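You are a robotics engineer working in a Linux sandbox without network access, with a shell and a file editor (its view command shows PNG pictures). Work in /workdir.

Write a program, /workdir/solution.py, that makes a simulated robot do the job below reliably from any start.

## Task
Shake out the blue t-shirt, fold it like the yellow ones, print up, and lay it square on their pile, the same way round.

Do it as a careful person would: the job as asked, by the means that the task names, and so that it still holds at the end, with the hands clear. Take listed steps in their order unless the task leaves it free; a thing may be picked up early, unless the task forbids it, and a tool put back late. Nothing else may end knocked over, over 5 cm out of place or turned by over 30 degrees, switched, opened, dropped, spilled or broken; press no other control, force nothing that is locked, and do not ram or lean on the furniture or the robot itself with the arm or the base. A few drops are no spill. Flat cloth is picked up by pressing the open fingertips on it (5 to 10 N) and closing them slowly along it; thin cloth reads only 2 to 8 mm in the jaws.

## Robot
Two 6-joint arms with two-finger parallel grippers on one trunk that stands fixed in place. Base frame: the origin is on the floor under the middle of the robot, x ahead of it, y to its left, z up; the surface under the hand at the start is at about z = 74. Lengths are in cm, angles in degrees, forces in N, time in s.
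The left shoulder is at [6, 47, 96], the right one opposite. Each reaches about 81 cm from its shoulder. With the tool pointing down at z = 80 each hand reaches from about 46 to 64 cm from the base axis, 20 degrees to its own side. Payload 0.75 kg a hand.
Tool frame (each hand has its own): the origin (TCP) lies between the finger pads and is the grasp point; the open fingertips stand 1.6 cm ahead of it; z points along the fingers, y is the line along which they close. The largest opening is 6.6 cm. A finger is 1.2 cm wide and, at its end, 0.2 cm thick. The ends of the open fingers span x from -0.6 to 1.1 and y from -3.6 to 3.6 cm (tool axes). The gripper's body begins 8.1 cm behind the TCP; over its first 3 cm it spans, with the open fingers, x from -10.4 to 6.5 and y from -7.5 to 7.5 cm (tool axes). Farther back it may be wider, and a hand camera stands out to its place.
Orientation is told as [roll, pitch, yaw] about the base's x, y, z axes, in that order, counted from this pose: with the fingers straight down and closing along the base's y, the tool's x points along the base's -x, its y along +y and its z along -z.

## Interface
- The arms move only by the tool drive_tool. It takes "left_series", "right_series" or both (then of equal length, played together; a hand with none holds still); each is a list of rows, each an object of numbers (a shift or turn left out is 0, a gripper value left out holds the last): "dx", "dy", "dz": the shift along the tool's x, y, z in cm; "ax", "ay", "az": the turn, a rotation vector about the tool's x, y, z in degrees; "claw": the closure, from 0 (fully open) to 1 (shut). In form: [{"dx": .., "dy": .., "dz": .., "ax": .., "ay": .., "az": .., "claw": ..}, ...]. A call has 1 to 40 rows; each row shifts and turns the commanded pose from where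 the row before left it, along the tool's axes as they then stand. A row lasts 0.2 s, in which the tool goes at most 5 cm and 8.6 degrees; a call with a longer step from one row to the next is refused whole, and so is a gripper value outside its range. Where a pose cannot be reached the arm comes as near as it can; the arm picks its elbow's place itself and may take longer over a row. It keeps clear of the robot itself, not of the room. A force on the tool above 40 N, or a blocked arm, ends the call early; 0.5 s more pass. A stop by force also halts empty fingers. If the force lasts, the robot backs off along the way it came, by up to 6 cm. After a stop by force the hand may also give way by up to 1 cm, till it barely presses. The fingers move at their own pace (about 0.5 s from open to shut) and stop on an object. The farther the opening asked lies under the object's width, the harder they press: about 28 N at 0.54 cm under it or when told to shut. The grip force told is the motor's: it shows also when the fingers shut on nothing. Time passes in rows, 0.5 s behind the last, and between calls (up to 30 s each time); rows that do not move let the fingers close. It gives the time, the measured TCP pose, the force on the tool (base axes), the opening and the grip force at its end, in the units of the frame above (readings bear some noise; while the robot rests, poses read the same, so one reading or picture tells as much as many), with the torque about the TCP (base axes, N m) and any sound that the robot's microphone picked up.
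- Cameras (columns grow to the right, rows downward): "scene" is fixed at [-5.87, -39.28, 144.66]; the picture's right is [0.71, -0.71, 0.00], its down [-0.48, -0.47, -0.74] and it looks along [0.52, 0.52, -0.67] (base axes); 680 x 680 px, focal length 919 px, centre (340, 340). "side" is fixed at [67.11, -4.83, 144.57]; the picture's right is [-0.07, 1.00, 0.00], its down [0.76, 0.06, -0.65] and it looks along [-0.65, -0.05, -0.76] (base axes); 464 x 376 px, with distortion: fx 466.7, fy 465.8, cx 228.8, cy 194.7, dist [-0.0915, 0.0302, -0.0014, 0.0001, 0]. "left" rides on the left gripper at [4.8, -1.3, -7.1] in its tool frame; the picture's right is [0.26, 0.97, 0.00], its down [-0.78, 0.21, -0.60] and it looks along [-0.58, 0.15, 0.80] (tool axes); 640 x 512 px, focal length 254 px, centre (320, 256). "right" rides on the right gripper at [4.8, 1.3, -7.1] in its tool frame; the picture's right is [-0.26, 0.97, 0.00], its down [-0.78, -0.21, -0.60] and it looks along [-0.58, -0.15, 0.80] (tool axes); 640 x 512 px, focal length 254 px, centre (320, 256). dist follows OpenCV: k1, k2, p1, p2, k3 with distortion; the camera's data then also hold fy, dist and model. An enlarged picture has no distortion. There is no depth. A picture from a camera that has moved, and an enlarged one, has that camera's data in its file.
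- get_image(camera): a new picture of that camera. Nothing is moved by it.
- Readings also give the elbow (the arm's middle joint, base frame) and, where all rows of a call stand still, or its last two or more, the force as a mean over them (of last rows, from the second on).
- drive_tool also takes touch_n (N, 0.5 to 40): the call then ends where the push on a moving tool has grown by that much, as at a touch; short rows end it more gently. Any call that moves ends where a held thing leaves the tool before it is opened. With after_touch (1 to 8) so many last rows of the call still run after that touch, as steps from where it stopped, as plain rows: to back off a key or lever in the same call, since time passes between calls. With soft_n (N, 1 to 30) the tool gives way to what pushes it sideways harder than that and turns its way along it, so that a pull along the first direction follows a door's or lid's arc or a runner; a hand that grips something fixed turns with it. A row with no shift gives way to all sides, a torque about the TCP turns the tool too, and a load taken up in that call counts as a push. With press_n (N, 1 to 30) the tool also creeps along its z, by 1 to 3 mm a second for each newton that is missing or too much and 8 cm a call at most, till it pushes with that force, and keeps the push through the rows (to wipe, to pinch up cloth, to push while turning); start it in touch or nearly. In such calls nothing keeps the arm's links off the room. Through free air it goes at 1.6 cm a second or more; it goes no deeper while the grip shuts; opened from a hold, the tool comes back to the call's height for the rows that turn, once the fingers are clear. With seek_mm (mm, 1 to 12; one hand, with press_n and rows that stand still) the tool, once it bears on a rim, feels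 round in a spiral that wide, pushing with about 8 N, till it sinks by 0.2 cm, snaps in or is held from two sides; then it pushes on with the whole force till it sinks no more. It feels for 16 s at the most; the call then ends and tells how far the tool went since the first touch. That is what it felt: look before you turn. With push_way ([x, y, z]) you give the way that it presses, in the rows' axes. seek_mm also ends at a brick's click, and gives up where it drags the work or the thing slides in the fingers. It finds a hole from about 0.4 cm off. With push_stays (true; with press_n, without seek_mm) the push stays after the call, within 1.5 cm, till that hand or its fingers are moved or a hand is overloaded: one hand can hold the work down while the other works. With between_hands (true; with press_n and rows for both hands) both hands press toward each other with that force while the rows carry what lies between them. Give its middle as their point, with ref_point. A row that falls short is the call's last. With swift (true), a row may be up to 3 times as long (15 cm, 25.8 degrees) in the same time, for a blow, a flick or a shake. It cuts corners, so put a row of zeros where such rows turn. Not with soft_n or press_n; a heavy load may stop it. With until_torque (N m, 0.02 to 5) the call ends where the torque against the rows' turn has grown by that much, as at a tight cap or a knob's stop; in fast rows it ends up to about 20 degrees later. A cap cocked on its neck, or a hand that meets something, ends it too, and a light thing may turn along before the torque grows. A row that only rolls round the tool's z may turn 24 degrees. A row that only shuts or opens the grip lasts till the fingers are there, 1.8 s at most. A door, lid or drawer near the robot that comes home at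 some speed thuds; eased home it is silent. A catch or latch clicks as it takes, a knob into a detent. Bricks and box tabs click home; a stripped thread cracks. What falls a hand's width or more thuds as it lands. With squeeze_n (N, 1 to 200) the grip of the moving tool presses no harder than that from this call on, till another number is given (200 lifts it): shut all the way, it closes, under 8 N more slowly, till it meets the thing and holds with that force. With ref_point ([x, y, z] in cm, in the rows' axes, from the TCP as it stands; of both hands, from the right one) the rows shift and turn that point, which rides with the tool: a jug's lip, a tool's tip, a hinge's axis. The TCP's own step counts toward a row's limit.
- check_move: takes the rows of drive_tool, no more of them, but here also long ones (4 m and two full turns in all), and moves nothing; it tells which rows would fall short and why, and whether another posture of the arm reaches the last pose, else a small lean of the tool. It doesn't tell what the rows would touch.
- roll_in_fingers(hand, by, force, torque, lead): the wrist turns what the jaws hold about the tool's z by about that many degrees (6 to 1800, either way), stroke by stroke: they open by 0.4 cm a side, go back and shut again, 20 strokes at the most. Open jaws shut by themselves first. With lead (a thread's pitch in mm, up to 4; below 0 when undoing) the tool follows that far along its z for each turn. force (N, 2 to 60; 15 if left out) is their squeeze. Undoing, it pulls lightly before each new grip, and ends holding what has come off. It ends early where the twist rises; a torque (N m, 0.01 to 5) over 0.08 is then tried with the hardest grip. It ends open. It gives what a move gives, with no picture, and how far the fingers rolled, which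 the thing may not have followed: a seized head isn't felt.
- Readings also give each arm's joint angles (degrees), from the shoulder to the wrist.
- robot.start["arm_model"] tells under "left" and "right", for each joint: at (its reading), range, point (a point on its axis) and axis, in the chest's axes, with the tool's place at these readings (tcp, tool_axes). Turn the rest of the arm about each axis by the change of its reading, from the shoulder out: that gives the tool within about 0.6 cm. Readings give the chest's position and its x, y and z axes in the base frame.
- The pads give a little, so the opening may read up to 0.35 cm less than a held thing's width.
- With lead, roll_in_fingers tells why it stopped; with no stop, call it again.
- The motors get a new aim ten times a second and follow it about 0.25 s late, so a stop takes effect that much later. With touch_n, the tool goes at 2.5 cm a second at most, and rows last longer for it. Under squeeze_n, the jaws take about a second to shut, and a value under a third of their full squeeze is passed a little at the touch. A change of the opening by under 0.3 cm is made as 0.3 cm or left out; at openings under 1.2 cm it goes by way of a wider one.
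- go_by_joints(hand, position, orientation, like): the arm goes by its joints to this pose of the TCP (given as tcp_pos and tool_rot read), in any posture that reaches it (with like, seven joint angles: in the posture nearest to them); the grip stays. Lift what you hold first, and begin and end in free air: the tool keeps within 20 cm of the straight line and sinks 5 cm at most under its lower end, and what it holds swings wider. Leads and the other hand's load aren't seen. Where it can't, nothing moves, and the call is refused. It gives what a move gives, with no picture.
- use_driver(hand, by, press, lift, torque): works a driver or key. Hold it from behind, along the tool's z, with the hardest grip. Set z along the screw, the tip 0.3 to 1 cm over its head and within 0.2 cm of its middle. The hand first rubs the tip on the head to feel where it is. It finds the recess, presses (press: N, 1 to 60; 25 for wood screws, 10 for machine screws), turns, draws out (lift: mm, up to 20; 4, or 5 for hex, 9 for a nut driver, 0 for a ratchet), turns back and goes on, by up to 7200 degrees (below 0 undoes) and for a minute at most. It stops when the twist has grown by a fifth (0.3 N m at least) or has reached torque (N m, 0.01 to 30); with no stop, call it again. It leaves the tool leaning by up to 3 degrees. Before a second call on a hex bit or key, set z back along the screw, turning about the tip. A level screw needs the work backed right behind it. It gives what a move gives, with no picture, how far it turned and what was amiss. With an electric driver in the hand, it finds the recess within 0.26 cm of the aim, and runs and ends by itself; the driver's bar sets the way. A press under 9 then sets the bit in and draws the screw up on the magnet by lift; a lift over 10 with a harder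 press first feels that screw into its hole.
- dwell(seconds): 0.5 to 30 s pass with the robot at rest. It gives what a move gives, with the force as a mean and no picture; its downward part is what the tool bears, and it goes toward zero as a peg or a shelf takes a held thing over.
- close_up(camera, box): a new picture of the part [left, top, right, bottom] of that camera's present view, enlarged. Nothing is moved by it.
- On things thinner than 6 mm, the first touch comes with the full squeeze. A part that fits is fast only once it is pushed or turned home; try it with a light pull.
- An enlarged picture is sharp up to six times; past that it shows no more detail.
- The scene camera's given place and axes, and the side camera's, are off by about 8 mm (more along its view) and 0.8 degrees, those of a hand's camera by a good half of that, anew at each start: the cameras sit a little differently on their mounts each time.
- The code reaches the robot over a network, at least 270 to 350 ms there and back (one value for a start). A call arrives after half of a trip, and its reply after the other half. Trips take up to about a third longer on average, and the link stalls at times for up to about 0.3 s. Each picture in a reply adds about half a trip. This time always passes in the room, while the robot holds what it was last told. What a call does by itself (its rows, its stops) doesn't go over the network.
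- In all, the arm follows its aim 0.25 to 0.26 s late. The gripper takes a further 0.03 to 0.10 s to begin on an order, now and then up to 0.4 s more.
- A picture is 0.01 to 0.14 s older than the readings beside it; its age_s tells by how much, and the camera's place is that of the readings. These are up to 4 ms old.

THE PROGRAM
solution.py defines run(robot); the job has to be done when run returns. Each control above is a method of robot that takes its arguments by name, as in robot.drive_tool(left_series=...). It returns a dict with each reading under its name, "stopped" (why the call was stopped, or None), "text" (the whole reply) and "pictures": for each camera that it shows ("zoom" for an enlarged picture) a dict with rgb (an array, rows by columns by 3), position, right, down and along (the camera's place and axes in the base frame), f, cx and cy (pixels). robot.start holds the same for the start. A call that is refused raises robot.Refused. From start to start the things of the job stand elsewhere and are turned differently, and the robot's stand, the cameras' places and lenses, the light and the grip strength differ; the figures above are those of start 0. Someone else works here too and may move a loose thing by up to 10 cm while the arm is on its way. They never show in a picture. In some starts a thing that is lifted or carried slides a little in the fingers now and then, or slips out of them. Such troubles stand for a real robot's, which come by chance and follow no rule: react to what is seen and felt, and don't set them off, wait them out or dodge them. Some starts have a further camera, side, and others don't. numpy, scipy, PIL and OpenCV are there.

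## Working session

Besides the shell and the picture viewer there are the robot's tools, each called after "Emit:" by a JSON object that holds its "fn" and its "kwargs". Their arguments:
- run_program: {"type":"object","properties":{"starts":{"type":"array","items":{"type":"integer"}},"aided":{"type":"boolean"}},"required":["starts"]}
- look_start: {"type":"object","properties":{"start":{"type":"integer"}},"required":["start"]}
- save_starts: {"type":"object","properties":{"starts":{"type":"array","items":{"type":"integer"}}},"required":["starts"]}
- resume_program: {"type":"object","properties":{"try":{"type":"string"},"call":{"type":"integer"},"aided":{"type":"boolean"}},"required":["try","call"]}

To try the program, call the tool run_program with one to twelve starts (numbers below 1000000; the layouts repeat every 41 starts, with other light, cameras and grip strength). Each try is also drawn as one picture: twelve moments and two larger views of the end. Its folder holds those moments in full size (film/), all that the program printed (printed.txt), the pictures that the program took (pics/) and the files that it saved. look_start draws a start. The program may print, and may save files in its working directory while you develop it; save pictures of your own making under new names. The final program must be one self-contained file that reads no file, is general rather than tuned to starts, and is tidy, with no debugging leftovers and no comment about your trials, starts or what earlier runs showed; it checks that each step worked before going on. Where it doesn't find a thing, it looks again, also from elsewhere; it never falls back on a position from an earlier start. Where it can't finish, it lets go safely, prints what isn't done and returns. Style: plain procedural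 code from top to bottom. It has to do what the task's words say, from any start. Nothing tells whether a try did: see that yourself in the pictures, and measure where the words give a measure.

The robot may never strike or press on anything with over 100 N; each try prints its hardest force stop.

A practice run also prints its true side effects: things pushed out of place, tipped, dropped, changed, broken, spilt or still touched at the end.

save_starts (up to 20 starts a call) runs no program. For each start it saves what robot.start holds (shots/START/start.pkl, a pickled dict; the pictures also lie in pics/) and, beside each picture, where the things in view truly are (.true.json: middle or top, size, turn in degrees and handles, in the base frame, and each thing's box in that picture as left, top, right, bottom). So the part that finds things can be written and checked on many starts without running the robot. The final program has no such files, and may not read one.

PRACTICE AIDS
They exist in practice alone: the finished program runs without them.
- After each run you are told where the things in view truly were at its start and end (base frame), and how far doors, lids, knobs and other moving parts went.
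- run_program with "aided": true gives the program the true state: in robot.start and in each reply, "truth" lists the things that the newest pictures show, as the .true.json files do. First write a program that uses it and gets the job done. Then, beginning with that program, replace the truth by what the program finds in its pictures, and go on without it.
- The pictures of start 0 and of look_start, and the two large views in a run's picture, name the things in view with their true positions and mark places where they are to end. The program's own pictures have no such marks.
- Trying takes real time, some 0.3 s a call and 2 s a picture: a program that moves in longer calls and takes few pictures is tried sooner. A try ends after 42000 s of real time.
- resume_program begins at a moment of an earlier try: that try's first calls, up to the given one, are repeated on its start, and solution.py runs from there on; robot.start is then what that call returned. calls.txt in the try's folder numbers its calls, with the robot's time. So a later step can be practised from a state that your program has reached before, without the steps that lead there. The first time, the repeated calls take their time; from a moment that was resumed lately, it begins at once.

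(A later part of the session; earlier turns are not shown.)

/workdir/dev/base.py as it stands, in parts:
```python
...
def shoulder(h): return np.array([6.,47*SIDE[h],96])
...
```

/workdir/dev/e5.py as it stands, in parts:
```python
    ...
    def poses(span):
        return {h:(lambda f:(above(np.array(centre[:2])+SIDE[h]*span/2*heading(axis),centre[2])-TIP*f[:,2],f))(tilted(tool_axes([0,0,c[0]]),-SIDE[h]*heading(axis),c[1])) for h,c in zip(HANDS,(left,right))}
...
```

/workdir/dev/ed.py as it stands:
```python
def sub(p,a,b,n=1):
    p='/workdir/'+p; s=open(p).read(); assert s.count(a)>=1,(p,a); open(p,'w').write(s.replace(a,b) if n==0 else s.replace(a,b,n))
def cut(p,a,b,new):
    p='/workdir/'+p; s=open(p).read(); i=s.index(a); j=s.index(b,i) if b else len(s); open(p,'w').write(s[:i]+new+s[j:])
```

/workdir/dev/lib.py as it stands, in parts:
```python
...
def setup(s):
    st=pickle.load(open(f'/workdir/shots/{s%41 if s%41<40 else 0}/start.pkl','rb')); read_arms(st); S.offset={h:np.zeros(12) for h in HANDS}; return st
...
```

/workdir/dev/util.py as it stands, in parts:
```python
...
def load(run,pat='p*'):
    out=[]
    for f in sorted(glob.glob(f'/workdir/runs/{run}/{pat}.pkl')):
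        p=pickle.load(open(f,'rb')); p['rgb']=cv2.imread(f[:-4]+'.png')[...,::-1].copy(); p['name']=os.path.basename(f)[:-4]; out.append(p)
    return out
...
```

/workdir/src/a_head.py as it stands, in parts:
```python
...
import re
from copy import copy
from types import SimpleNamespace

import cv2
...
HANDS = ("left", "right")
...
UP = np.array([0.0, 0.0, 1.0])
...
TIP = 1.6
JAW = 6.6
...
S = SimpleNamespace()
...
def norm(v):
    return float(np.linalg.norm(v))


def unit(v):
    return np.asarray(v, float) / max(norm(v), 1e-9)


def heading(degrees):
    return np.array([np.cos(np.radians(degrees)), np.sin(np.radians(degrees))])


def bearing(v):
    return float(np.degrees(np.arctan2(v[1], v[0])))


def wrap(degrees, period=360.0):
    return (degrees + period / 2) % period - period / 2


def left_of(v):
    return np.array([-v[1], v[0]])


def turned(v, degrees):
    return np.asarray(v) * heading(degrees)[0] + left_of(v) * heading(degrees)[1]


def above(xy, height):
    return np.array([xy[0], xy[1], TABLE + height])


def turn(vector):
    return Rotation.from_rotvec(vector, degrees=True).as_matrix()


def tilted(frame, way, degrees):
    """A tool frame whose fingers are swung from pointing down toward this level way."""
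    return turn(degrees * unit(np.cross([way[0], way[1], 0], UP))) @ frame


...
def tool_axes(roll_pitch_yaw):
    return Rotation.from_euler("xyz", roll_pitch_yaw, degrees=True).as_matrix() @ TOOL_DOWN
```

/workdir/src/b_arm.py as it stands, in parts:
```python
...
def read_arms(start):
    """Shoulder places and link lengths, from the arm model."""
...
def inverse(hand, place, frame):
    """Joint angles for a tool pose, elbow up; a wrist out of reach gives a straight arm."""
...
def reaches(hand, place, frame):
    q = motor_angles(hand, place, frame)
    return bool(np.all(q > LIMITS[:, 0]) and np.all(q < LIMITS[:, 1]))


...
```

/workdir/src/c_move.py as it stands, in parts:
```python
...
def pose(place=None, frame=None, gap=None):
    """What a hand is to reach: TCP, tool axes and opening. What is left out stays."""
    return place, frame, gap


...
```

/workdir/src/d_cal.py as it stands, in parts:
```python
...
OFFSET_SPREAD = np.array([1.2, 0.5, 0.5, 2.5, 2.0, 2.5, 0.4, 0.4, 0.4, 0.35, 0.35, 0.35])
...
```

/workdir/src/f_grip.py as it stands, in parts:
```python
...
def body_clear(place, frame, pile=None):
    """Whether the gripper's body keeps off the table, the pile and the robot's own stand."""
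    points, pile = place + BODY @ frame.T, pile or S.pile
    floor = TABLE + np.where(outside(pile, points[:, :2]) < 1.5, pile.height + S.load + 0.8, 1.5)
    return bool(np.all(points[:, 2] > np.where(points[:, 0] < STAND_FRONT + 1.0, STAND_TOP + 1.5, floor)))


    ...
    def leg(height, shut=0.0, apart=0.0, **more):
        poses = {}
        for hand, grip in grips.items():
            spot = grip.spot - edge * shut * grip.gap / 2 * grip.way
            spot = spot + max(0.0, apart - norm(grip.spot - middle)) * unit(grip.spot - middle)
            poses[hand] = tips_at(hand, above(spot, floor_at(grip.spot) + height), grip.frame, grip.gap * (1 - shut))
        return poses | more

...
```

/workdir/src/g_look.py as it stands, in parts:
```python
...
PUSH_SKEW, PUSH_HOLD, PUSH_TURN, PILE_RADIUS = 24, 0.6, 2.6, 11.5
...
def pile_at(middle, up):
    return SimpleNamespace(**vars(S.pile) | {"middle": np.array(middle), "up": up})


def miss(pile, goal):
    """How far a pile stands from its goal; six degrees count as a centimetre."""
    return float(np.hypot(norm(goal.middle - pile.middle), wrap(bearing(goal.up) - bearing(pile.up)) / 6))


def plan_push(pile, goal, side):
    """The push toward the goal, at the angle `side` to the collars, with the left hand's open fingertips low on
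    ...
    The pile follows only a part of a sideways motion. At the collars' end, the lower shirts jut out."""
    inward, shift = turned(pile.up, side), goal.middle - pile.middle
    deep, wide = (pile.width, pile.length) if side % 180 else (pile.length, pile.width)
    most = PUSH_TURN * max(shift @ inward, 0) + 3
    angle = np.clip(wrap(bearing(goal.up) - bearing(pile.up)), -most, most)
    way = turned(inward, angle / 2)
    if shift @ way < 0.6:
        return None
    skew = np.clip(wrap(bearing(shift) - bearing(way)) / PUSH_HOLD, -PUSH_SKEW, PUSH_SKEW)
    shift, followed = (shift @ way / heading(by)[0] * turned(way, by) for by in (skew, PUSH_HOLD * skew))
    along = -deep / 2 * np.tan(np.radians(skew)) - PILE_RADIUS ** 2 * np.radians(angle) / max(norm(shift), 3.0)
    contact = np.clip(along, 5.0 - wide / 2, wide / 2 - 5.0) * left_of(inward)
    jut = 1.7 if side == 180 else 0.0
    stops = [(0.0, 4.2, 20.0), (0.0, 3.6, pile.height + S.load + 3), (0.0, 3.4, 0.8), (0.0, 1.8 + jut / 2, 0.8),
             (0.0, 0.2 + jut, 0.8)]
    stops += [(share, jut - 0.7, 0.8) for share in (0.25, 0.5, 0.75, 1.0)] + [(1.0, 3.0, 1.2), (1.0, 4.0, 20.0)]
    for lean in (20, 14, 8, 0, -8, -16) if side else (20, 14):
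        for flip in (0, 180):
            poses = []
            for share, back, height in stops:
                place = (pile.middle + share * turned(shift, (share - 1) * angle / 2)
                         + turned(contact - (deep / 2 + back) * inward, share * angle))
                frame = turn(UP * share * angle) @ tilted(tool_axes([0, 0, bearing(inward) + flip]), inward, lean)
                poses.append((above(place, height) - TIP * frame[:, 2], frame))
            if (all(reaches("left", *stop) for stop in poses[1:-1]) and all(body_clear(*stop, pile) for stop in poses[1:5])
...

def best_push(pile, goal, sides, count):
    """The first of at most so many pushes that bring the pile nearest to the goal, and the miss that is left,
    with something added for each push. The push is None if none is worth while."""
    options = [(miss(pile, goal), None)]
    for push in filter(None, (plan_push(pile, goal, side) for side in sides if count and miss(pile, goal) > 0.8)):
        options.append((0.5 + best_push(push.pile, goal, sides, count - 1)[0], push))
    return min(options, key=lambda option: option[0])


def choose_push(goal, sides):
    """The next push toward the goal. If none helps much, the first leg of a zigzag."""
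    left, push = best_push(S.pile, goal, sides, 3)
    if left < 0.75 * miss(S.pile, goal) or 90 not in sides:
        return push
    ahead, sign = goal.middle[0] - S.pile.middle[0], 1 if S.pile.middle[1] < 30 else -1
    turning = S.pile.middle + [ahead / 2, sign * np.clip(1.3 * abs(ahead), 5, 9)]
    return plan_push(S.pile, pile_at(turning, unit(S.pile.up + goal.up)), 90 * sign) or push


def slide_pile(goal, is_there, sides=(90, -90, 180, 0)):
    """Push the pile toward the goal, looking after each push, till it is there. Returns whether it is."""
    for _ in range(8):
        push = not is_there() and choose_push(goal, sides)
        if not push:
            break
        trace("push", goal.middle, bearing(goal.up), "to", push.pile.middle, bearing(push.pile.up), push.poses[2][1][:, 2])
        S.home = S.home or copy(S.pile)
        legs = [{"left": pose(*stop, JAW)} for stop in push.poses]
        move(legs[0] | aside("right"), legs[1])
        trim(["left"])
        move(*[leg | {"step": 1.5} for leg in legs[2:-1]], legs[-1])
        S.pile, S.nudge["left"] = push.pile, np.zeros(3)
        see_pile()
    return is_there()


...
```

View /workdir/v/a.jpg

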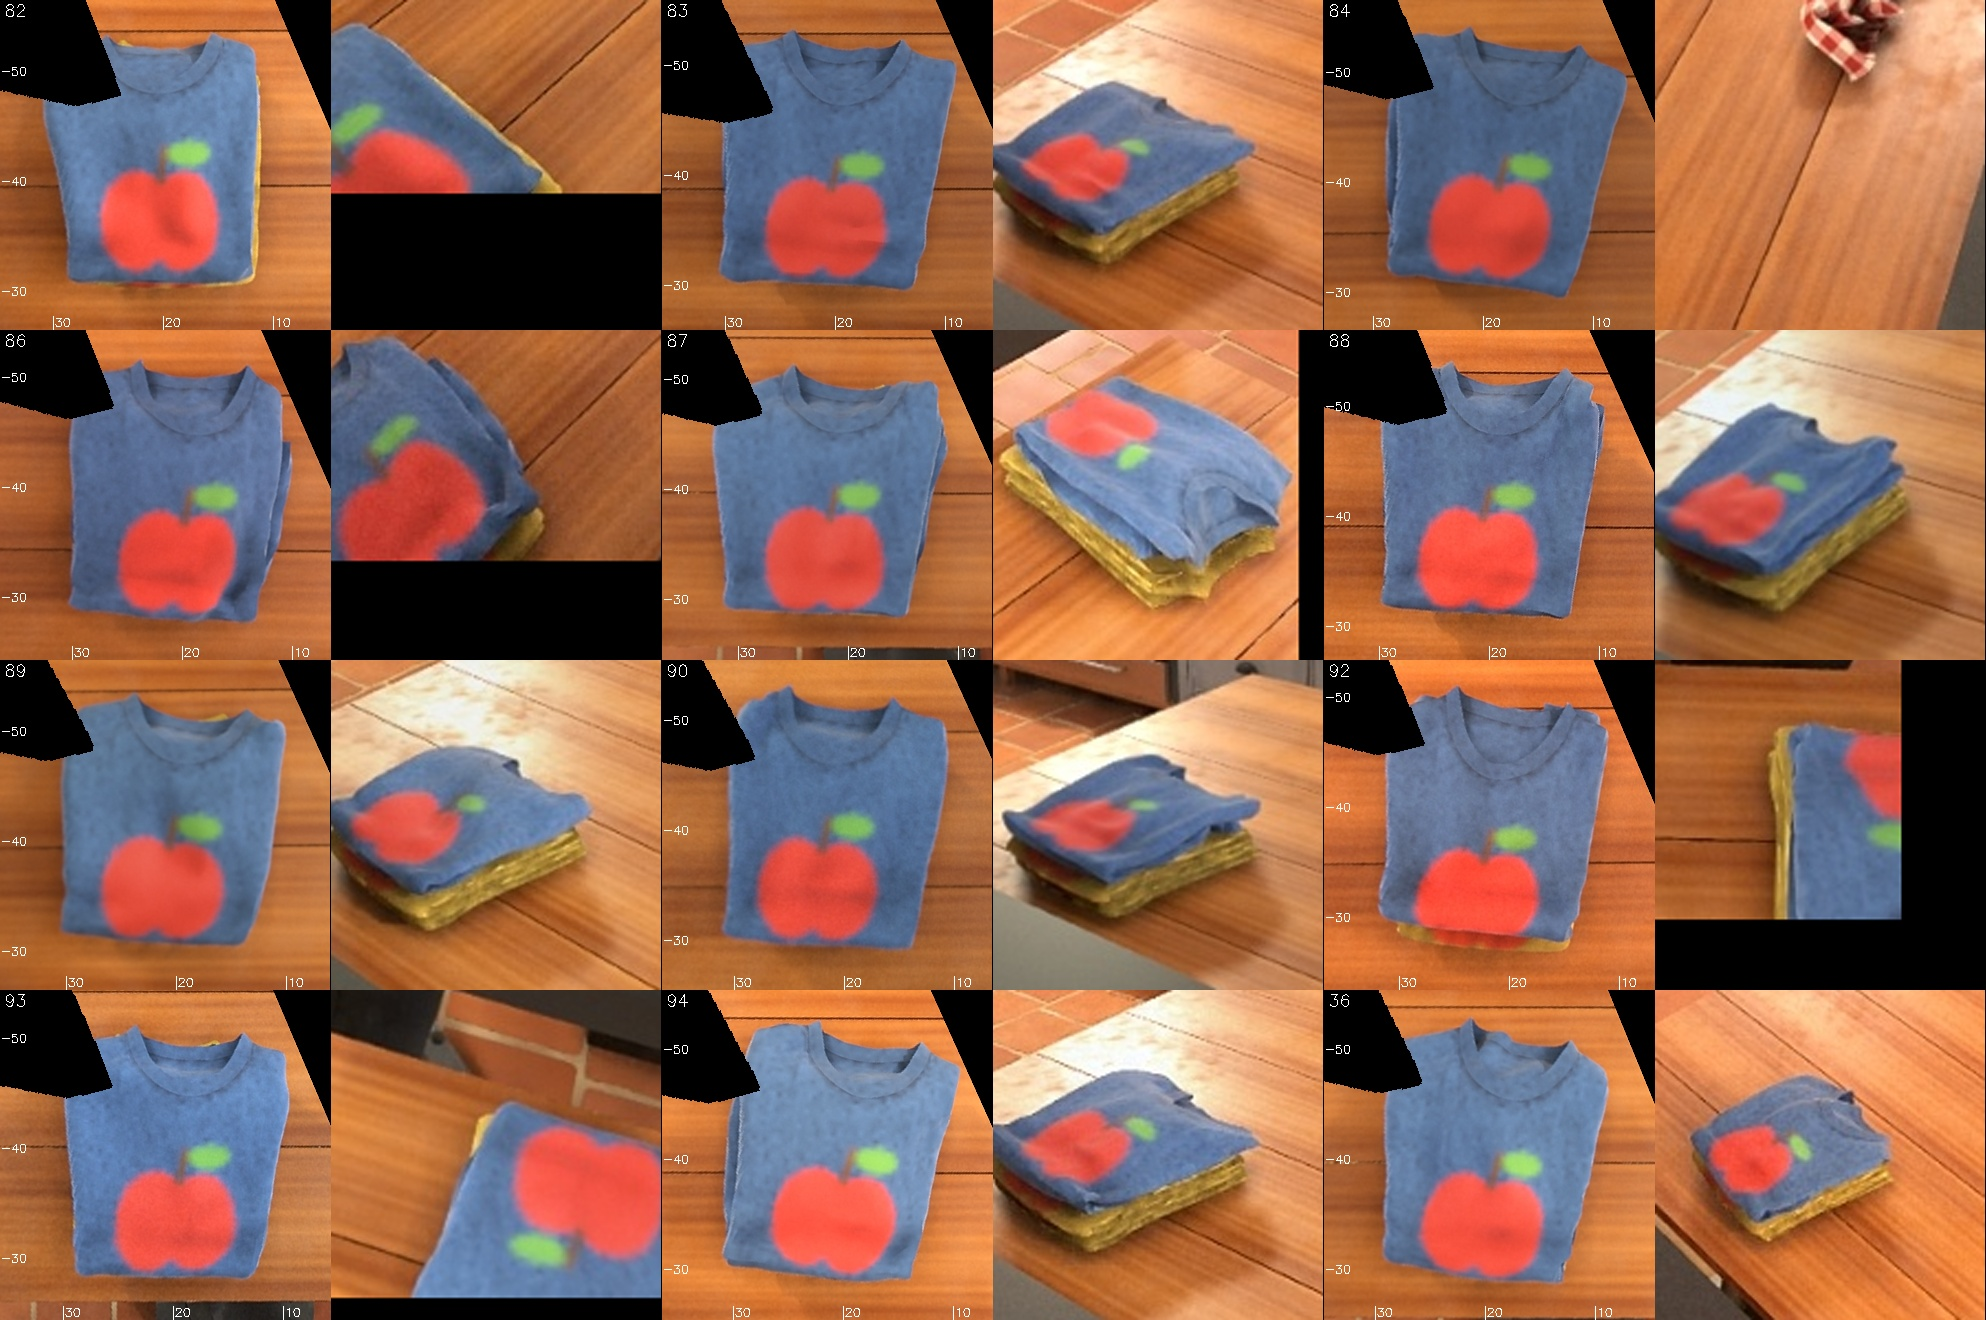

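```bash
cd /workdir/dev; cp -r ../src ../old/src_020; cat > t54.py <<'E'
from lib import *
setup(0); S.nudge={h:np.zeros(3) for h in HANDS}; S.load=3.0
P=lambda m,a:SimpleNamespace(middle=np.array(m,float),up=heading(a),length=22.2,width=18.8,height=4.0)
home=P((45.85,33.42),23.35)
for m,a in (((49.88,27.7),27.85),((48.6,28.1),23.35),((49,24),28),((47,22),28),((48,26),15),((50,25),10)):
    S.pile=P(m,a); o=[]
    for da in (0,-8,-16,-24):
        p=plan_push(S.pile,P(home.middle,a+da),90); o.append(None if not p else (p.pile.middle.round(1).tolist(),round(bearing(p.pile.up)),round(np.degrees(np.arcsin(p.poses[2][1][:2,2]@turned(S.pile.up,90))))))
    print(m,a,o,[bool(plan_push(S.pile,home,s)) for s in (90,-90,180,0)])
E
python3 t54.py; python3 t50.py | head -30
```

```text
(49.88, 27.7) 27.85 [None, None, None, None] [False, False, False, False]
(48.6, 28.1) 23.35 [None, None, None, None] [False, False, False, False]
(49, 24) 28 [None, None, None, None] [False, False, False, True]
(47, 22) 28 [None, None, None, None] [False, False, False, True]
(48, 26) 15 [None, None, None, ([45.8, 33.4], -8, 14)] [False, False, False, False]
(50, 25) 10 [None, None, None, None] [False, False, False, False]
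side 0
50 .######  #######  #######  #######  
48 ..#####  #######  #######  #######  
46 ...####  .######  #######  #######  
44 ...####  .######  #######  #######  
42 ....###  .######  #######  #######  
40 .......  .......  .......  .......  
side 90
50 ######.  ####...  ###....  #......  
48 ######.  #####..  ###....  ##.....  
46 #######  ######.  ####...  ###....  
44 #######  ######.  #####..  ####...  
42 #######  #######  ######.  #####..  
40 #######  #######  ######.  #####..  
side -90
50 #######  #######  #######  #######  
48 #######  #######  #######  #######  
46 #######  #######  #######  #######  
44 #######  #######  #######  #######  
42 #######  #######  #######  #######  
40 #######  #######  #######  #######  
side 180
50 .......  .......  #......  ####...  
48 ##.....  ##.....  ####...  ######.  
46 ###....  ####...  ######.  #######  
44 #####..  ######.  #######  #######  
42 ######.  #######  #######  #######  
40 #######  #######  #######  #######  
32 0 [(True, True), (True, False), (True, True), (True, False)] [ 71.  21. 141. -83.  30. 146.] [[17.3, 15.4, 81.2], [16.1, 20.0, 77.8], [9.7, 19.3, 92.7], [16.5, 18.9, 96.9], [18.1, 30.4, 81.2], [16.5, 26.0, 77.8], [10.2, 27.3, 92.7], [16.9, 26.9, 96.9]]
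32 180 [(True, True), (True, False), (True, False), (True, False)] [ 71.  21. 141. -83.  30. -34.] [[18.1, 30.4, 81.2], [12.0, 26.2, 77.5], [14.9, 26.0, 79.3], [16.9, 26.9, 96.9], [10.2, 27.3, 92.7], [17.3, 15.4, 81.2], [11.7, 20.2, 77.5], [14.6, 20.0, 79.3], [16.5, 18.9, 96.9], [9.7, 19.3, 92.7]]
```

```bash
cd /workdir/dev; cat > t55.py <<'E'
# put-back under the measured push errors, with a shirt that lies askew on the pile
import sys,glob,json,pickle,os,time,numpy as np
g={}
for f in sorted(glob.glob(f'/workdir/{sys.argv[1]}/[a-y]_*.py')): exec(open(f).read(),g)
if os.environ.get('X'): exec(os.environ['X'],g)
globals().update(g); g['trace']=lambda *a,**k:None
read_arms(pickle.load(open('/workdir/shots/0/start.pkl','rb'))); rng=np.random.default_rng(0)
homes=[]
for s in range(40):
    th=[t for f in glob.glob(f'/workdir/shots/{s}/pics/*true.json') for t in json.load(open(f))['things'] if 'yellow' in t['name'] and t['foot_top_z'][1]>77]
    if th: homes.append((np.array(th[0]['centre'][:2])+[.3,0],th[0]['yaw']+90))
if os.environ.get('HARD'): homes=[h for h in homes if h[0][0]>44 and h[1]>8]
out=[]; K=float(sys.argv[3]); P=lambda m,a:SimpleNamespace(middle=np.array(m,float),up=heading(a),length=22.2,width=18.8,height=4.0)
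pp=g['plan_push']
def plan(pile,goal,side):
    p=pp(pile,goal,side)
    if p: p.side=side
    return p
g['plan_push']=plan; tm=[0]
for c,a in homes:
  row=[]
  for rep in range(int(sys.argv[2])):
    S.offset={h:np.r_[rng.normal(size=6)*OFFSET_SPREAD[:6],np.zeros(6)] for h in HANDS}; S.nudge={h:np.zeros(3) for h in HANDS}; S.load=3.0
    bias=2.5*K*rng.normal(); off=.3*K*rng.normal(size=2)
    S.pile=P([40.3+rng.normal()*.6*K,21.7+rng.normal()*1.2],-3+2*rng.normal()); S.home=P(c+rng.normal(size=2)*.5,a); seq=''; log=[]
    for n in range(8):
        if miss(S.pile,S.home)<2.7: break
        t0=time.time(); p=g['choose_push'](S.home,(90,-90,180,0)); tm.append(time.time()-t0)
        if not p: seq+='x'; break
        side=p.side//90%4; t=wrap(bearing(p.pile.up)-bearing(S.pile.up)); w=turned(S.pile.up,90*side+t/2)
        tips=[q[0][:2]+TIP*q[1][:2,2] for q in p.poses]; d=p.pile.middle-S.pile.middle; al=d@w; lat=getattr(p,'shift',d/0.58)@left_of(w)
        k={0:.12,1:.68,2:.4,3:.37 if lat>0 else .6}[side]
        S.pile=P(S.pile.middle+off+(al+.35+.45*K*rng.normal())*w+(k*lat+.4*K*rng.normal())*left_of(w),bearing(S.pile.up)+t-.45*lat+bias+1.8*K*rng.normal()); seq+='FLBR'[side]; log.append((*S.pile.middle.round(1).tolist(),round(bearing(S.pile.up))))
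    row.append('%s %.1f'%(seq,miss(S.pile,S.home))); out.append((len(seq),miss(S.pile,S.home),norm(S.pile.middle-S.home.middle)))
    if os.environ.get('F') and out[-1][2]>4.0: print(c,a,seq,log)
  if os.environ.get('V'): print(c,a,row)
out=np.array(out); print('pushes %.2f max %d  miss mean %.2f  >2.7: %.3f  dist>4.2: %.3f max %.1f  time %.2f max %.1f'%(out[:,0].mean(),out[:,0].max(),out[:,1].mean(),(out[:,1]>2.7).mean(),(out[:,2]>4.2).mean(),out[:,2].max(),np.mean(tm),max(tm)))
E
HARD=1 F=1 python3 t55.py src 30 1.5
```

```text
[46.2 33.5] 24.0 LFRFx [(44.1, 31.1, 27), (47.3, 30.7, 20), (47.7, 25.0, 18), (49.9, 24.8, 21)]
[46.2 33.5] 24.0 LRRFx [(40.4, 31.4, 24), (39.6, 30.4, 27), (42.8, 21.4, 27), (49.2, 24.9, 21)]
[46.2 31.1] 12.0 LRFLBRLF [(43.6, 30.8, 25), (45.4, 28.9, 28), (47.1, 30.0, 31), (45.2, 35.4, 33), (42.2, 33.4, 39), (45.1, 29.9, 35), (42.7, 33.9, 33), (43.4, 33.9, 37)]
[46.3 35.1] 20.0 LRFBRRFF [(41.5, 35.1, 38), (44.5, 33.3, 39), (48.2, 35.3, 40), (46.8, 34.5, 41), (49.7, 30.8, 46), (52.1, 28.8, 49), (52.7, 29.1, 54), (53.8, 30.4, 57)]
pushes 2.75 max 8  miss mean 1.75  >2.7: 0.030  dist>4.2: 0.009 max 9.2  time 0.03 max 0.1
```

```bash
cd /workdir; PYTHONPATH=/workdir/dev python3 - <<'E'
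from ed import *
import re
s=open('src/g_look.py').read()
a=s.index('def best_push'); b=s.index('def slide_pile')
s=s[:a]+'''def pushes_from(pile, goal, sides):
    """The pushes toward the goal and, where both sides are free, the first legs of zigzags."""
    aims = [(goal, side) for side in sides]
    for sign in (1, -1) if 90 in sides else ():
        aims.append((pile_at(pile.middle + [(goal.middle[0] - pile.middle[0]) / 2, 6 * sign], pile.up), 90 * sign))
    return filter(None, (plan_push(pile, *aim) for aim in aims))


def best_push(pile, goal, sides, count):
    """The miss that is left after at most so many pushes, with something added for each, and the first of them.
    That is None if none is worth while. The way on has to stay open also if the pile goes and turns too far."""
    options = [(miss(pile, goal), None)]
    for push in pushes_from(pile, goal, sides) if count and miss(pile, goal) > 0.8 else ():
        ends = [push.pile]
        if 90 in sides and count > 1:
            ends.append(pile_at(push.pile.middle + unit(push.pile.middle - pile.middle), turned(push.pile.up, 6)))
        options.append((0.4 + np.mean([best_push(end, goal, sides, count - 1)[0] for end in ends]), push))
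    return min(options, key=lambda option: option[0])


'''+s[b:]
s=s.replace("choose_push(goal, sides)","best_push(S.pile, goal, sides, 3)[1]")
s=s.replace("""    skew = np.clip(wrap(bearing(shift) - bearing(way)) / PUSH_HOLD, -PUSH_SKEW, PUSH_SKEW)
    shift, followed = (shift @ way / heading(by)[0] * turned(way, by) for by in (skew, PUSH_HOLD * skew))""","""    skew = np.clip(wrap(bearing(shift) - bearing(way)) / PUSH_HOLD, -PUSH_SKEW, PUSH_SKEW) * (side != 0)
    shift, followed = (shift @ way / heading(by)[0] * turned(way, by) for by in (skew, PUSH_HOLD * skew))""")
open('src/g_look.py','w').write(s)
t=open('dev/t55.py').read().replace("p=g['choose_push'](S.home,(90,-90,180,0))","p=g['choose_push'](S.home,(90,-90,180,0)) if 'choose_push' in g else g['best_push'](S.pile,S.home,(90,-90,180,0),int(os.environ.get('D',3)))[1]")
open('dev/t55.py','w').write(t)
E
cd dev; (HARD=1 F=1 timeout 550 python3 t55.py src 10 2.0 > /tmp/o1 &  HARD=1 F=1 python3 t55.py old/src_020 30 2.0 >/tmp/o2; wait); cut -c1-200 /tmp/o1; tail -1 /tmp/o2
```

```text
[45.6 36.2] 14.0 LLLLLRLL [(41.3, 35.8, 3), (41.9, 41.7, -7), (44.6, 46.5, -19), (45.8, 52.1, -33), (46.9, 56.8, -45), (41.2, 37.2, -19), (42.6, 43.8, -35), (44.5, 50.9, -45)]
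[46.2 33.5] 24.0 LRLRLRLR [(40.8, 30.7, 29), (41.0, 27.7, 29), (39.6, 31.2, 34), (39.7, 29.0, 32), (38.0, 32.1, 36), (39.9, 27.3, 23), (38.3, 32.5, 31), (41.2, 29.5, 28)]
[46.2 33.5] 24.0 LLRLLRFF [(41.0, 30.8, 31), (39.4, 32.6, 35), (40.1, 28.0, 32), (38.5, 30.7, 42), (37.3, 31.3, 50), (42.7, 24.4, 57), (48.1, 28.6, 43), (49.1, 27.7, 39)]
[46.  29.7] 15.0 LRFx [(42.0, 28.3, 33), (43.3, 25.2, 37), (49.3, 25.1, 31)]
[46.  29.7] 15.0 LLLLLRLL [(39.7, 30.2, -10), (42.5, 36.7, -23), (45.0, 42.4, -31), (46.1, 47.8, -41), (48.1, 52.4, -53), (39.7, 34.2, -20), (42.9, 40.9, -23), (43.8, 46.3, -36)]
[46.2 31.1] 12.0 LLLRLLLL [(40.5, 31.4, 5), (41.6, 39.0, -7), (44.3, 46.7, -17), (44.5, 31.2, -5), (47.2, 38.6, -16), (47.6, 45.1, -30), (48.5, 51.9, -43), (49.5, 57.8, -58)]
[46.3 35.1] 20.0 LLLLLLFx [(40.7, 27.6, -11), (41.6, 36.7, -4), (45.0, 42.3, -15), (45.7, 49.1, -26), (48.2, 55.4, -37), (50.1, 59.9, -51), (57.6, 56.4, -12)]
[46.3 35.1] 20.0 LFRx [(41.2, 34.2, 8), (48.1, 34.6, 7), (48.9, 26.7, -3)]
[46.  30.6] 15.0 LLLLLLFx [(40.6, 28.7, -10), (43.7, 35.1, -14), (44.7, 41.7, -26), (43.8, 48.6, -35), (45.8, 55.0, -42), (47.6, 60.9, -50), (55.1, 59.0, -2)]
[46.  30.6] 15.0 LLRLLBLB [(42.9, 27.8, 12), (44.7, 33.7, 24), (46.6, 30.3, 33), (45.3, 35.1, 45), (44.2, 40.4, 51), (41.0, 36.7, 40), (41.6, 40.0, 57), (40.5, 38.0, 59)]
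[45.7 36.3] 26.0 LFx [(43.0, 28.3, 7), (47.8, 28.5, 31)]
[45.7 36.3] 26.0 LFLLLLRL [(40.6, 33.4, 17), (44.5, 34.7, 11), (43.4, 40.2, -3), (46.5, 45.8, -13), (42.9, 49.9, -26), (42.5, 55.1, -42), (36.8, 38.4, -24), (36.2, 38.2, -32)]
pushes 3.79 max 8  miss mean 3.30  >2.7: 0.155  dist>4.2: 0.109 max 30.6  time 0.98 max 1.9
pushes 3.32 max 8  miss mean 2.39  >2.7: 0.130  dist>4.2: 0.070 max 15.1  time 0.03 max 0.1
```

```bash
cd /workdir; cp old/src_020/g_look.py src/g_look.py; PYTHONPATH=/workdir/dev python3 - <<'E'
s=open('src/g_look.py').read()
a=s.index("    ahead, sign = goal.middle[0]"); b=s.index('def slide_pile')
s=s[:a]+'''    ahead, halfway = goal.middle[0] - S.pile.middle[0], unit(S.pile.up + goal.up)
    legs = [plan_push(S.pile, pile_at(S.pile.middle + [ahead / 2, aside], halfway), 90 * np.sign(aside))
            for aside in (-8, -5, 5, 8)]
    return min(filter(None, legs + [push]), key=lambda leg: best_push(leg.pile, goal, sides, 2)[0], default=None)


'''+s[b:]
s=s.replace("-PUSH_SKEW, PUSH_SKEW)\n","-PUSH_SKEW, PUSH_SKEW) if side else 0.0\n")
open('src/g_look.py','w').write(s)
t=open('dev/t55.py').read().replace("bias=2.5*K*rng.normal()","bias=float(os.environ.get('B',3))*rng.normal()").replace("p.side//90%4","int(p.side)//90%4").replace("K*rng.normal()); seq","K*rng.normal()+(side==1)); seq")
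open('dev/t55.py','w').write(t)
E
cd dev; for B in 4 1.5; do (B=$B HARD=1 F=1 timeout 550 python3 t55.py src 40 1.6 > /tmp/o1 & B=$B HARD=1 F=1 python3 t55.py old/src_020 40 1.6 >/tmp/o2; wait); cut -c1-200 /tmp/o1; tail -1 /tmp/o2; done
```

```text
[45.5 22.2] 21.0 FRRRRRRR [(45.6, 22.0, 7), (45.0, 20.6, 5), (45.8, 14.8, 7), (45.4, 9.6, 6), (46.1, 4.0, 10), (46.0, -0.5, 17), (47.3, -7.2, 14), (46.5, -11.2, 14)]
[45.5 22.2] 21.0 LFRRRRRR [(43.1, 27.5, -1), (46.3, 25.2, 4), (47.4, 20.8, 7), (48.2, 15.3, 6), (48.4, 10.3, 3), (49.5, 4.2, 8), (50.0, -1.7, 7), (50.6, -7.2, 7)]
[46.2 33.5] 24.0 LLRLRLRL [(39.2, 31.4, 22), (36.4, 36.9, 19), (39.6, 28.0, 15), (37.9, 33.6, 14), (39.6, 28.1, 11), (38.9, 35.2, 16), (39.3, 30.3, 18), (36.8, 37.5, 18)]
[46.2 31.1] 12.0 LRFRRRRR [(41.3, 31.2, 11), (43.8, 26.6, 7), (49.4, 26.4, 12), (48.8, 21.9, 4), (48.0, 16.2, 10), (47.3, 10.6, 6), (46.2, 6.0, 8), (46.1, 1.5, 7)]
[46.2 31.1] 12.0 LFRRFFRF [(42.7, 31.0, 27), (44.0, 33.3, 28), (44.4, 30.0, 31), (45.0, 26.5, 32), (46.4, 27.1, 36), (46.6, 28.2, 40), (47.9, 24.4, 42), (49.5, 25.2, 45)]
[46.3 35.1] 20.0 LRFRRRRR [(40.1, 34.6, 22), (43.4, 27.5, 15), (49.0, 28.2, 16), (49.5, 22.5, 11), (50.0, 15.7, 18), (51.1, 10.9, 15), (51.1, 5.8, 18), (51.5, 2.0, 16)]
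[46.  37.4] 9.0 LFBRRBLR [(43.9, 39.2, -1), (46.6, 39.7, -6), (45.5, 40.2, -14), (45.6, 36.5, -21), (44.2, 29.4, -19), (42.7, 30.5, -22), (47.1, 37.3, -11), (46.5, 28.9, -14)]
[46.  30.6] 15.0 LLRRLLRF [(37.8, 29.5, 7), (38.3, 35.8, 4), (39.5, 27.2, 5), (39.6, 18.0, 5), (40.3, 28.2, 14), (39.5, 35.7, 12), (42.4, 26.4, 5), (46.6, 25.5, 7)]
[46.  30.6] 15.0 LRRFRRRR [(39.3, 31.7, 25), (41.0, 26.0, 22), (43.4, 20.1, 21), (49.3, 22.5, 24), (48.7, 17.6, 24), (48.9, 12.9, 22), (49.7, 7.6, 25), (50.5, 2.4, 24)]
[45.7 36.3] 26.0 LRFRRFRR [(38.9, 34.1, 36), (42.1, 28.1, 39), (48.7, 30.4, 36), (49.3, 25.5, 39), (50.2, 21.8, 42), (52.5, 24.4, 32), (53.0, 19.7, 38), (53.5, 17.0, 44)]
[46.1 24.7] 35.0 LFRBRRRR [(40.6, 24.7, 26), (42.7, 27.6, 44), (48.5, 22.6, 42), (47.4, 21.0, 39), (49.4, 18.3, 36), (50.2, 16.0, 39), (52.5, 14.1, 44), (53.5, 13.2, 41)]
[46.1 24.7] 35.0 LFRRFRRR [(42.7, 24.6, 2), (46.1, 24.2, 13), (46.8, 18.9, 26), (47.9, 13.6, 32), (52.2, 16.6, 34), (54.3, 14.0, 32), (54.8, 11.8, 35), (56.8, 9.5, 35)]
[45.6 25.7] 14.0 LRLFRRRR [(42.1, 25.6, 20), (43.1, 24.3, 19), (42.4, 24.7, 15), (47.9, 24.2, 13), (48.1, 18.2, 23), (49.3, 13.7, 24), (49.7, 7.8, 21), (49.2, 3.2, 23)]
[45.6 25.7] 14.0 LFRRRRRR [(43.2, 29.7, 5), (47.3, 29.6, 12), (49.3, 25.9, 18), (51.1, 21.0, 11), (51.1, 15.4, 10), (52.0, 11.2, 16), (52.4, 5.4, 13), (53.2, 0.4, 13)]
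[45.6 25.7] 14.0 LRLRLLRL [(40.4, 31.3, 5), (41.8, 24.9, 18), (41.4, 29.8, 22), (42.4, 24.0, 14), (41.9, 24.9, 19), (41.3, 29.9, 19), (41.6, 25.0, 17), (42.1, 29.6, 21)]
pushes 2.83 max 8  miss mean 2.27  >2.7: 0.036  dist>4.2: 0.034 max 33.6  time 0.04 max 0.3
pushes 2.89 max 8  miss mean 1.92  >2.7: 0.057  dist>4.2: 0.039 max 10.4  time 0.02 max 0.1
[45.5 22.2] 21.0 FRRFRRRR [(45.8, 18.4, 17), (46.0, 14.4, 20), (46.3, 9.6, 20), (50.0, 11.5, 23), (50.5, 7.6, 27), (50.7, 4.6, 26), (51.4, 0.2, 25), (52.3, -2.8, 23)]
[46.2 33.5] 24.0 LRRLRLRL [(37.8, 32.8, 26), (39.7, 27.4, 26), (41.2, 22.8, 27), (38.0, 31.1, 29), (39.9, 25.9, 26), (37.8, 32.5, 28), (40.1, 27.4, 30), (36.5, 34.1, 31)]
[46.2 31.1] 12.0 FRRRRRx [(47.8, 22.8, 11), (48.1, 16.6, 16), (48.8, 11.4, 20), (49.6, 6.3, 18), (50.9, 1.1, 19), (51.2, -3.6, 15)]
[46.2 31.1] 12.0 LRFRRRRF [(41.3, 31.2, 12), (43.9, 26.6, 10), (49.5, 26.5, 14), (49.0, 22.1, 7), (48.5, 16.5, 13), (48.0, 11.0, 9), (46.8, 6.4, 12), (51.7, 7.1, 11)]
[46.2 31.1] 12.0 LRLRRLRR [(41.0, 32.2, 18), (40.9, 30.8, 12), (39.9, 38.4, 15), (41.4, 31.4, 19), (42.0, 30.5, 15), (41.3, 36.7, 9), (42.5, 31.9, 10), (42.2, 30.4, 18)]
[45.7 36.3] 26.0 LRRLRLRR [(38.6, 35.1, 36), (40.8, 30.3, 32), (42.3, 26.0, 30), (39.2, 34.9, 27), (40.2, 31.0, 27), (37.9, 39.0, 31), (40.2, 34.9, 25), (40.3, 33.4, 28)]
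[46.1 24.7] 35.0 LLRFRRRR [(39.5, 23.6, 11), (38.9, 28.4, 22), (43.6, 21.5, 33), (49.4, 23.9, 33), (52.7, 19.8, 28), (53.9, 16.9, 29), (55.1, 14.9, 35), (56.4, 13.3, 36)]
[46.1 24.7] 35.0 LFRRFRRR [(42.7, 24.6, 2), (46.1, 24.2, 13), (46.8, 18.9, 26), (47.9, 13.6, 32), (52.2, 16.6, 34), (54.3, 14.1, 32), (54.8, 11.8, 35), (56.8, 9.6, 35)]
[45.6 25.7] 14.0 LFRRRRRR [(43.2, 29.7, 6), (47.2, 29.7, 13), (49.3, 25.9, 19), (51.1, 21.0, 12), (51.2, 15.5, 11), (52.2, 11.3, 18), (52.6, 5.7, 14), (53.6, 0.8, 15)]
[45.6 25.7] 14.0 LRLRLLRL [(40.4, 31.3, 3), (41.7, 24.9, 17), (41.4, 29.9, 20), (42.3, 24.0, 13), (41.9, 24.9, 18), (41.3, 29.9, 17), (41.5, 25.1, 15), (42.2, 29.6, 19)]
pushes 2.77 max 8  miss mean 1.91  >2.7: 0.023  dist>4.2: 0.023 max 34.6  time 0.04 max 0.3
pushes 2.77 max 8  miss mean 1.69  >2.7: 0.025  dist>4.2: 0.023 max 12.0  time 0.03 max 0.1
```

```bash
cd /workdir; cp old/src_020/g_look.py src/g_look.py; PYTHONPATH=/workdir/dev python3 - <<'E'
s=open('src/g_look.py').read()
a=s.index("    for lean in (20, 14, 8, 0, -8, -16) if side"); b=s.index('def best_push')
s=s[:a]+'''    outward = left_of(inward) * np.sign(left_of(inward) @ (pile.middle - S.shoulder["left"][:2]))
    for cant, lean, flip in product((0, 20), (20, 14, 8, 0, -8, -16) if side else (20, 14), (0, 180)):
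        first = tilted(tilted(tool_axes([0, 0, bearing(inward) + flip]), outward, cant), inward, lean)
        poses = []
        for share, back, height in stops:
            place = (pile.middle + share * turned(shift, (share - 1) * angle / 2)
                     + turned(contact - (deep / 2 + back) * inward, share * angle))
            frame = turn(UP * share * angle) @ first
            poses.append((above(place, height + cant / 40) - TIP * frame[:, 2], frame))
        if (all(reaches("left", *stop) for stop in poses[1:-1]) and all(body_clear(*stop, pile) for stop in poses[1:5])
                and abs(inverse("left", *poses[2])[5]) < 125):
            return SimpleNamespace(poses=poses, gap=4.4 if cant else JAW, lean=lean, cant=cant,
                                   pile=pile_at(pile.middle + followed, turned(pile.up, angle)))
    return None


'''+s[b:]
s=s.replace("-PUSH_SKEW, PUSH_SKEW)\n","-PUSH_SKEW, PUSH_SKEW) if side else 0.0\n").replace("pose(*stop, JAW)} for stop in push.poses","pose(*stop, push.gap)} for stop in push.poses")
open('src/g_look.py','w').write(s)
h=open('src/a_head.py').read().replace("from copy import copy\n","from copy import copy\nfrom itertools import product\n"); open('src/a_head.py','w').write(h)
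E
cd dev; cat > t50.py <<'E'
from lib import *
setup(0); S.nudge={h:np.zeros(3) for h in HANDS}; S.load=3.0
P=lambda m,a:SimpleNamespace(middle=np.array(m,float),up=heading(a),length=22.2,width=18.8,height=4.0)
for side,d in((0,5),(90,8),(180,3)):
    print('side',side)
    for x in range(52,36,-2):
        row=''
        for a in(-15,-3,12,27,40):
            for y in range(36,16,-3):
                S.pile=P((x,y),a); p=plan_push(S.pile,P(S.pile.middle+d*heading(a+side),a),side); row+=('123456','abcdef')[p.cant>0][(20,14,8,0,-8,-16).index(p.lean)] if p else '.'
            row+='  '
        print(x,row)
E
python3 t50.py; for B in 4 1.5; do B=$B HARD=1 F=1 timeout 250 python3 t55.py src 40 1.6 | cut -c1-200 & done; wait; python3 -c "
import numpy as np
R=np.load('/tmp/push.npy')
for l in(0,1):
  for s in(0,90,180,270): print(l,s,np.unique(R[(R[:,0]==l)&(R[:,1]==s),8].round(),return_counts=True))"; grep -A12 "^push" ../runs/020_start137/trace.txt | grep "l goal" | head -12
```

```text
side 0
52 2222111  2111111  1111111  1111111  1111111  
50 .222111  2211111  1111111  1111111  1111111  
48 ..22211  2211111  1111111  1111111  1111111  
46 ...2211  .211111  1111111  1111111  1111111  
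44 ...2111  .211111  1111111  1111111  1111111  
42 ....222  .222222  2222222  1111111  1111111  
40 .......  .......  .......  .......  2221111  
38 .......  .......  .......  .......  .......  
side 90
52 11111..  1112...  12.....  .......  .......  
50 111112.  1111...  112....  2......  .......  
48 111111.  11112..  111....  12.....  2......  
46 1111112  111112.  1112...  112....  22.....  
44 1111111  111111.  11112..  1112...  112....  
42 1111111  1111112  111112.  11112..  1112...  
40 1111111  1111111  111112.  11112..  11112..  
38 1111111  1111111  1111112  111112.  111122.  
side 180
52 .......  .......  .......  ccccc..  44444aa  
50 .......  .......  4......  4444bbc  3333344  
48 44.....  44.....  4444c..  333344a  1111223  
46 344....  3444...  333444c  2222334  1111111  
44 33344..  233444.  2223344  1111122  1111111  
42 223344.  1223344  1112233  1111111  1111111  
40 1122344  1112234  1111122  1111111  1111111  
38 1111234  1111123  1111111  1111111  1111111  
[45.6 36.2] 14.0 LRFRx [(42.5, 35.3, 23), (44.9, 29.5, 23), (49.4, 30.6, 19), (49.8, 25.4, 20)]
[45.5 22.2] 21.0 LFBx [(41.9, 21.1, 5), (47.4, 20.7, 12), (45.9, 18.1, 17)]
[46.2 33.5] 24.0 LRFx [(39.6, 30.8, 29), (42.4, 21.7, 32), (50.0, 25.4, 27)]
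[46.2 33.5] 24.0 LRRRLRRL [(40.4, 33.8, 30), (41.0, 31.7, 25), (40.8, 30.9, 24), (42.6, 22.8, 21), (40.2, 32.8, 24), (40.0, 31.3, 22), (42.8, 22.2, 20), (40.4, 32.7, 26)]
[46.  29.7] 15.0 LLRFx [(40.2, 28.5, 14), (40.3, 35.9, 16), (44.0, 26.1, 9), (48.4, 25.8, 10)]
[46.2 31.1] 12.0 LRLRLRLR [(40.7, 31.1, 15), (41.4, 23.6, 9), (40.3, 31.4, 14), (42.6, 23.9, 11), (42.4, 31.6, 17), (41.4, 29.4, 12), (40.8, 35.5, 10), (42.1, 30.2, 9)]
[46.2 31.1] 12.0 LRLRLRLR [(41.2, 32.4, 19), (40.4, 29.8, 19), (39.4, 35.5, 24), (41.8, 30.1, 16), (40.5, 30.3, 18), (41.3, 22.9, 19), (40.1, 31.4, 19), (41.5, 23.1, 16)]
[46.2 31.1] 12.0 LRFx [(40.8, 31.6, 13), (43.7, 26.1, 10), (48.3, 26.3, 14)]
[46.3 35.1] 20.0 LRRLRLRL [(40.8, 34.9, 18), (40.8, 32.6, 18), (42.3, 24.5, 17), (40.3, 34.4, 18), (41.5, 25.5, 18), (40.5, 33.3, 23), (43.1, 26.5, 20), (41.1, 34.7, 14)]
[45.7 36.3] 26.0 LRRLRLRL [(40.3, 35.3, 28), (39.9, 32.5, 28), (41.5, 24.0, 28), (38.2, 32.4, 24), (40.3, 22.4, 27), (37.8, 32.6, 30), (41.1, 23.6, 28), (38.3, 33.1, 23)]
[45.6 25.7] 14.0 LLRLRLRL [(41.0, 24.9, 13), (39.8, 30.8, 17), (42.5, 23.9, 12), (41.7, 25.6, 15), (41.6, 24.2, 14), (40.0, 28.3, 9), (40.1, 25.7, 13), (39.3, 31.4, 15)]
pushes 2.73 max 8  miss mean 1.76  >2.7: 0.034  dist>4.2: 0.025 max 11.9  time 0.03 max 0.2
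[46.2 33.5] 24.0 LRRFx [(40.3, 32.9, 32), (41.3, 30.4, 33), (42.0, 24.0, 39), (49.1, 27.6, 28)]
[46.2 33.5] 24.0 LRLLRRFx [(40.1, 31.0, 30), (42.8, 23.3, 32), (39.7, 29.9, 30), (37.3, 36.6, 30), (40.0, 30.6, 18), (41.7, 20.7, 25), (48.6, 24.0, 23)]
[46.2 33.5] 24.0 LRLRLRRL [(39.2, 33.4, 31), (42.8, 24.1, 32), (41.1, 31.7, 35), (42.8, 24.2, 30), (40.8, 32.4, 31), (40.7, 31.0, 23), (42.2, 23.3, 35), (39.1, 31.5, 38)]
[46.2 33.5] 24.0 LRRFx [(40.3, 33.2, 34), (42.0, 31.1, 33), (42.7, 23.9, 36), (49.9, 27.9, 31)]
[46.  29.7] 15.0 LLRLRLRL [(38.2, 28.6, 23), (36.7, 37.8, 28), (40.6, 28.1, 22), (38.8, 32.2, 23), (40.1, 27.2, 15), (39.9, 32.9, 21), (41.2, 27.1, 18), (40.5, 31.8, 19)]
[46.2 31.1] 12.0 LLRRLRLL [(38.1, 29.9, 15), (37.8, 36.9, 18), (39.9, 30.1, 10), (41.1, 20.8, 14), (40.4, 30.2, 19), (41.6, 22.1, 15), (40.7, 29.9, 19), (39.6, 35.2, 21)]
[46.2 31.1] 12.0 LRFx [(40.8, 31.6, 11), (43.7, 26.1, 7), (48.2, 26.2, 12)]
[46.3 35.1] 20.0 LRFx [(40.7, 34.3, 19), (42.4, 27.0, 19), (47.2, 26.4, 24)]
[46.3 35.1] 20.0 LRRLRLRL [(41.1, 34.9, 25), (40.0, 33.0, 27), (42.2, 26.4, 25), (39.3, 33.1, 24), (41.8, 23.8, 26), (40.4, 33.4, 23), (42.6, 25.8, 25), (40.6, 33.7, 27)]
[46.3 35.1] 20.0 LRLRRFx [(39.1, 34.4, 33), (43.8, 25.4, 36), (41.2, 33.4, 27), (41.3, 31.3, 25), (44.7, 22.2, 29), (51.3, 26.9, 20)]
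[46.3 35.1] 20.0 LRRFRx [(41.0, 35.1, 21), (41.3, 33.2, 21), (43.5, 28.0, 14), (48.3, 30.3, 16), (48.8, 25.0, 18)]
[46.3 35.1] 20.0 LRLRRLRL [(39.5, 34.5, 28), (43.0, 26.0, 30), (40.7, 34.0, 23), (40.4, 33.0, 17), (41.8, 25.1, 25), (39.1, 34.9, 22), (41.3, 25.7, 21), (40.1, 33.3, 25)]
[46.  30.6] 15.0 LRFx [(40.4, 31.0, 7), (43.2, 24.0, -5), (46.4, 24.6, -7)]
[45.7 36.3] 26.0 LRLRLRLR [(38.3, 34.0, 26), (40.6, 25.4, 24), (38.3, 34.1, 32), (40.8, 24.0, 28), (37.4, 33.9, 30), (40.0, 24.5, 29), (37.7, 33.4, 26), (40.3, 24.3, 24)]
[45.7 36.3] 26.0 LFRBRRFx [(43.7, 35.5, 46), (44.2, 36.0, 44), (45.1, 36.6, 51), (45.4, 36.0, 58), (48.8, 32.3, 60), (50.7, 31.1, 74), (52.2, 34.1, 81)]
[45.7 36.3] 26.0 LRLRRRLR [(38.9, 35.9, 32), (42.3, 34.0, 26), (41.0, 35.0, 37), (41.5, 34.8, 34), (41.5, 34.2, 34), (44.4, 26.9, 38), (41.3, 35.2, 32), (41.8, 34.8, 35)]
pushes 2.87 max 8  miss mean 1.99  >2.7: 0.057  dist>4.2: 0.036 max 13.0  time 0.03 max 0.2
0 0 (array([14., 20.]), array([2, 2]))
0 90 (array([ 0.,  8., 14., 20.]), array([ 2,  7,  6, 37]))
0 180 (array([ 0.,  8., 14.]), array([15,  9,  5]))
0 270 (array([20.]), array([95]))
1 0 (array([14., 20.]), array([ 6, 10]))
1 90 (array([14., 20.]), array([ 2, 86]))
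1 180 (array([14.]), array([1]))
1 270 (array([20.]), array([45]))
      l goal [46.  48.4 82.5] err [-0.  -0.1  0.2] tilt 20 F [2.3, 0.2, 2.8] w 6.60
      l goal [49.7 36.7 95.5] err [-0.3 -0.  -2.3] tilt 20 F [-2.0, -0.3, -2.7] w 6.60
      l goal [ 43.4  25.4 106.9] err [ 0.1 -0.1 -1.8] tilt 14 F [-1.0, 0.9, -3.8] w 6.60
      l goal [59.6 21.2 82.6] err [-0.6  0.2 -0.7] tilt 1 F [-13.9, 6.4, 0.3] w 6.60
      l goal [54.9 18.1 95.6] err [ 0.3  0.1 -3.2] tilt 0 F [-3.7, 0.5, -3.8] w 6.60
      l goal [ 38.4  24.5 106.9] err [ 0.4 -0.3 -1.3] tilt 15 F [6.3, -3.1, 2.9] w 6.60
      l goal [40.4  7.9 85.5] err [0. 0. 0.] tilt 20 F [1.9, -2.3, 3.0] w 6.57
      l goal [48.3 20.  95.5] err [-0.1  0.  -1.7] tilt 22 F [-6.2, 5.5, -4.4] w 6.57
      l goal [ 38.2  34.3 106.9] err [ 0.  -0.1 -0.7] tilt 15 F [6.2, -1.9, 3.4] w 6.57
      l goal [34.1 46.5 85.5] err [0.  0.4 0.7] tilt 20 F [0.6, 0.1, 2.6] w 6.57
      l goal [39.9 45.5 95.5] err [-0.1 -0.4 -1.3] tilt 19 F [-0.7, -1.2, -4.6] w 6.57
      l goal [ 38.7  32.6 106.9] err [-0.1  0.2 -0.6] tilt 15 F [-3.6, 0.4, -3.8] w 6.57
```

```bash
cd /workdir/dev; cat > t54.py <<'E'
from lib import *
setup(0); S.nudge={h:np.zeros(3) for h in HANDS}; S.load=3.0
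P=lambda m,a:SimpleNamespace(middle=np.array(m,float),up=heading(a),length=22.2,width=18.8,height=4.0)
S.pile=pile=P((49.88,27.7),27.85); inward=left_of(pile.up)
for cant in (0,20,35):
  for lean in (20,14):
    for flip in (0,180):
        f=tilted(tilted(tool_axes([0,0,bearing(inward)+flip]),pile.up,cant),inward,lean); o=[]
        for back,h in((3.6,10),(3.4,.8),(.2,.8)):
            p=above(pile.middle-(9.4+back)*inward,h+cant/40)-TIP*f[:,2]; o.append((reaches('left',p,f),body_clear(p,f)))
            if back==3.4: q=inverse('left',p,f); d=norm(p-S.links['left'][2]*f[:,2]-S.shoulder['left'])
        print(cant,lean,flip,o,q.round(),round(d,1))
print(S.links)
E
python3 t54.py
```

```text
0 20 0 [(False, True), (False, True), (False, True)] [ 35.  80.  11.  -9. 107. 151.] 65.0
0 20 180 [(False, True), (False, True), (False, True)] [ 35.  80.  11.  -9. 107. -29.] 65.0
0 14 0 [(False, True), (False, True), (False, True)] [ 34.  79.  11.  -7. 102. 151.] 63.1
0 14 180 [(False, True), (False, True), (False, True)] [ 34.  79.  11.  -7. 102. -29.] 63.1
20 20 0 [(False, True), (False, True), (True, False)] [ 41.  80.  11. -26.  99. 153.] 61.5
20 20 180 [(False, True), (False, True), (True, False)] [ 41.  80.  11. -26.  99. -27.] 61.5
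20 14 0 [(False, True), (False, True), (True, False)] [ 40.  70.  31. -24.  84. 159.] 59.6
20 14 180 [(False, True), (False, True), (True, False)] [ 40.  70.  31. -24.  84. -21.] 59.6
35 20 0 [(True, True), (False, False), (False, False)] [ 45.  70.  36. -39.  83. 165.] 59.1
35 20 180 [(True, True), (False, False), (True, False)] [ 45.  70.  36. -39.  83. -15.] 59.1
35 14 0 [(True, True), (False, False), (False, False)] [ 44.  63.  48. -39.  74. 171.] 57.4
35 14 180 [(True, True), (True, False), (True, False)] [ 44.  63.  48. -39.  74.  -9.] 57.4
{'left': array([30.59, 29.99, 19.97]), 'right': array([30.58, 30.  , 19.97])}
```

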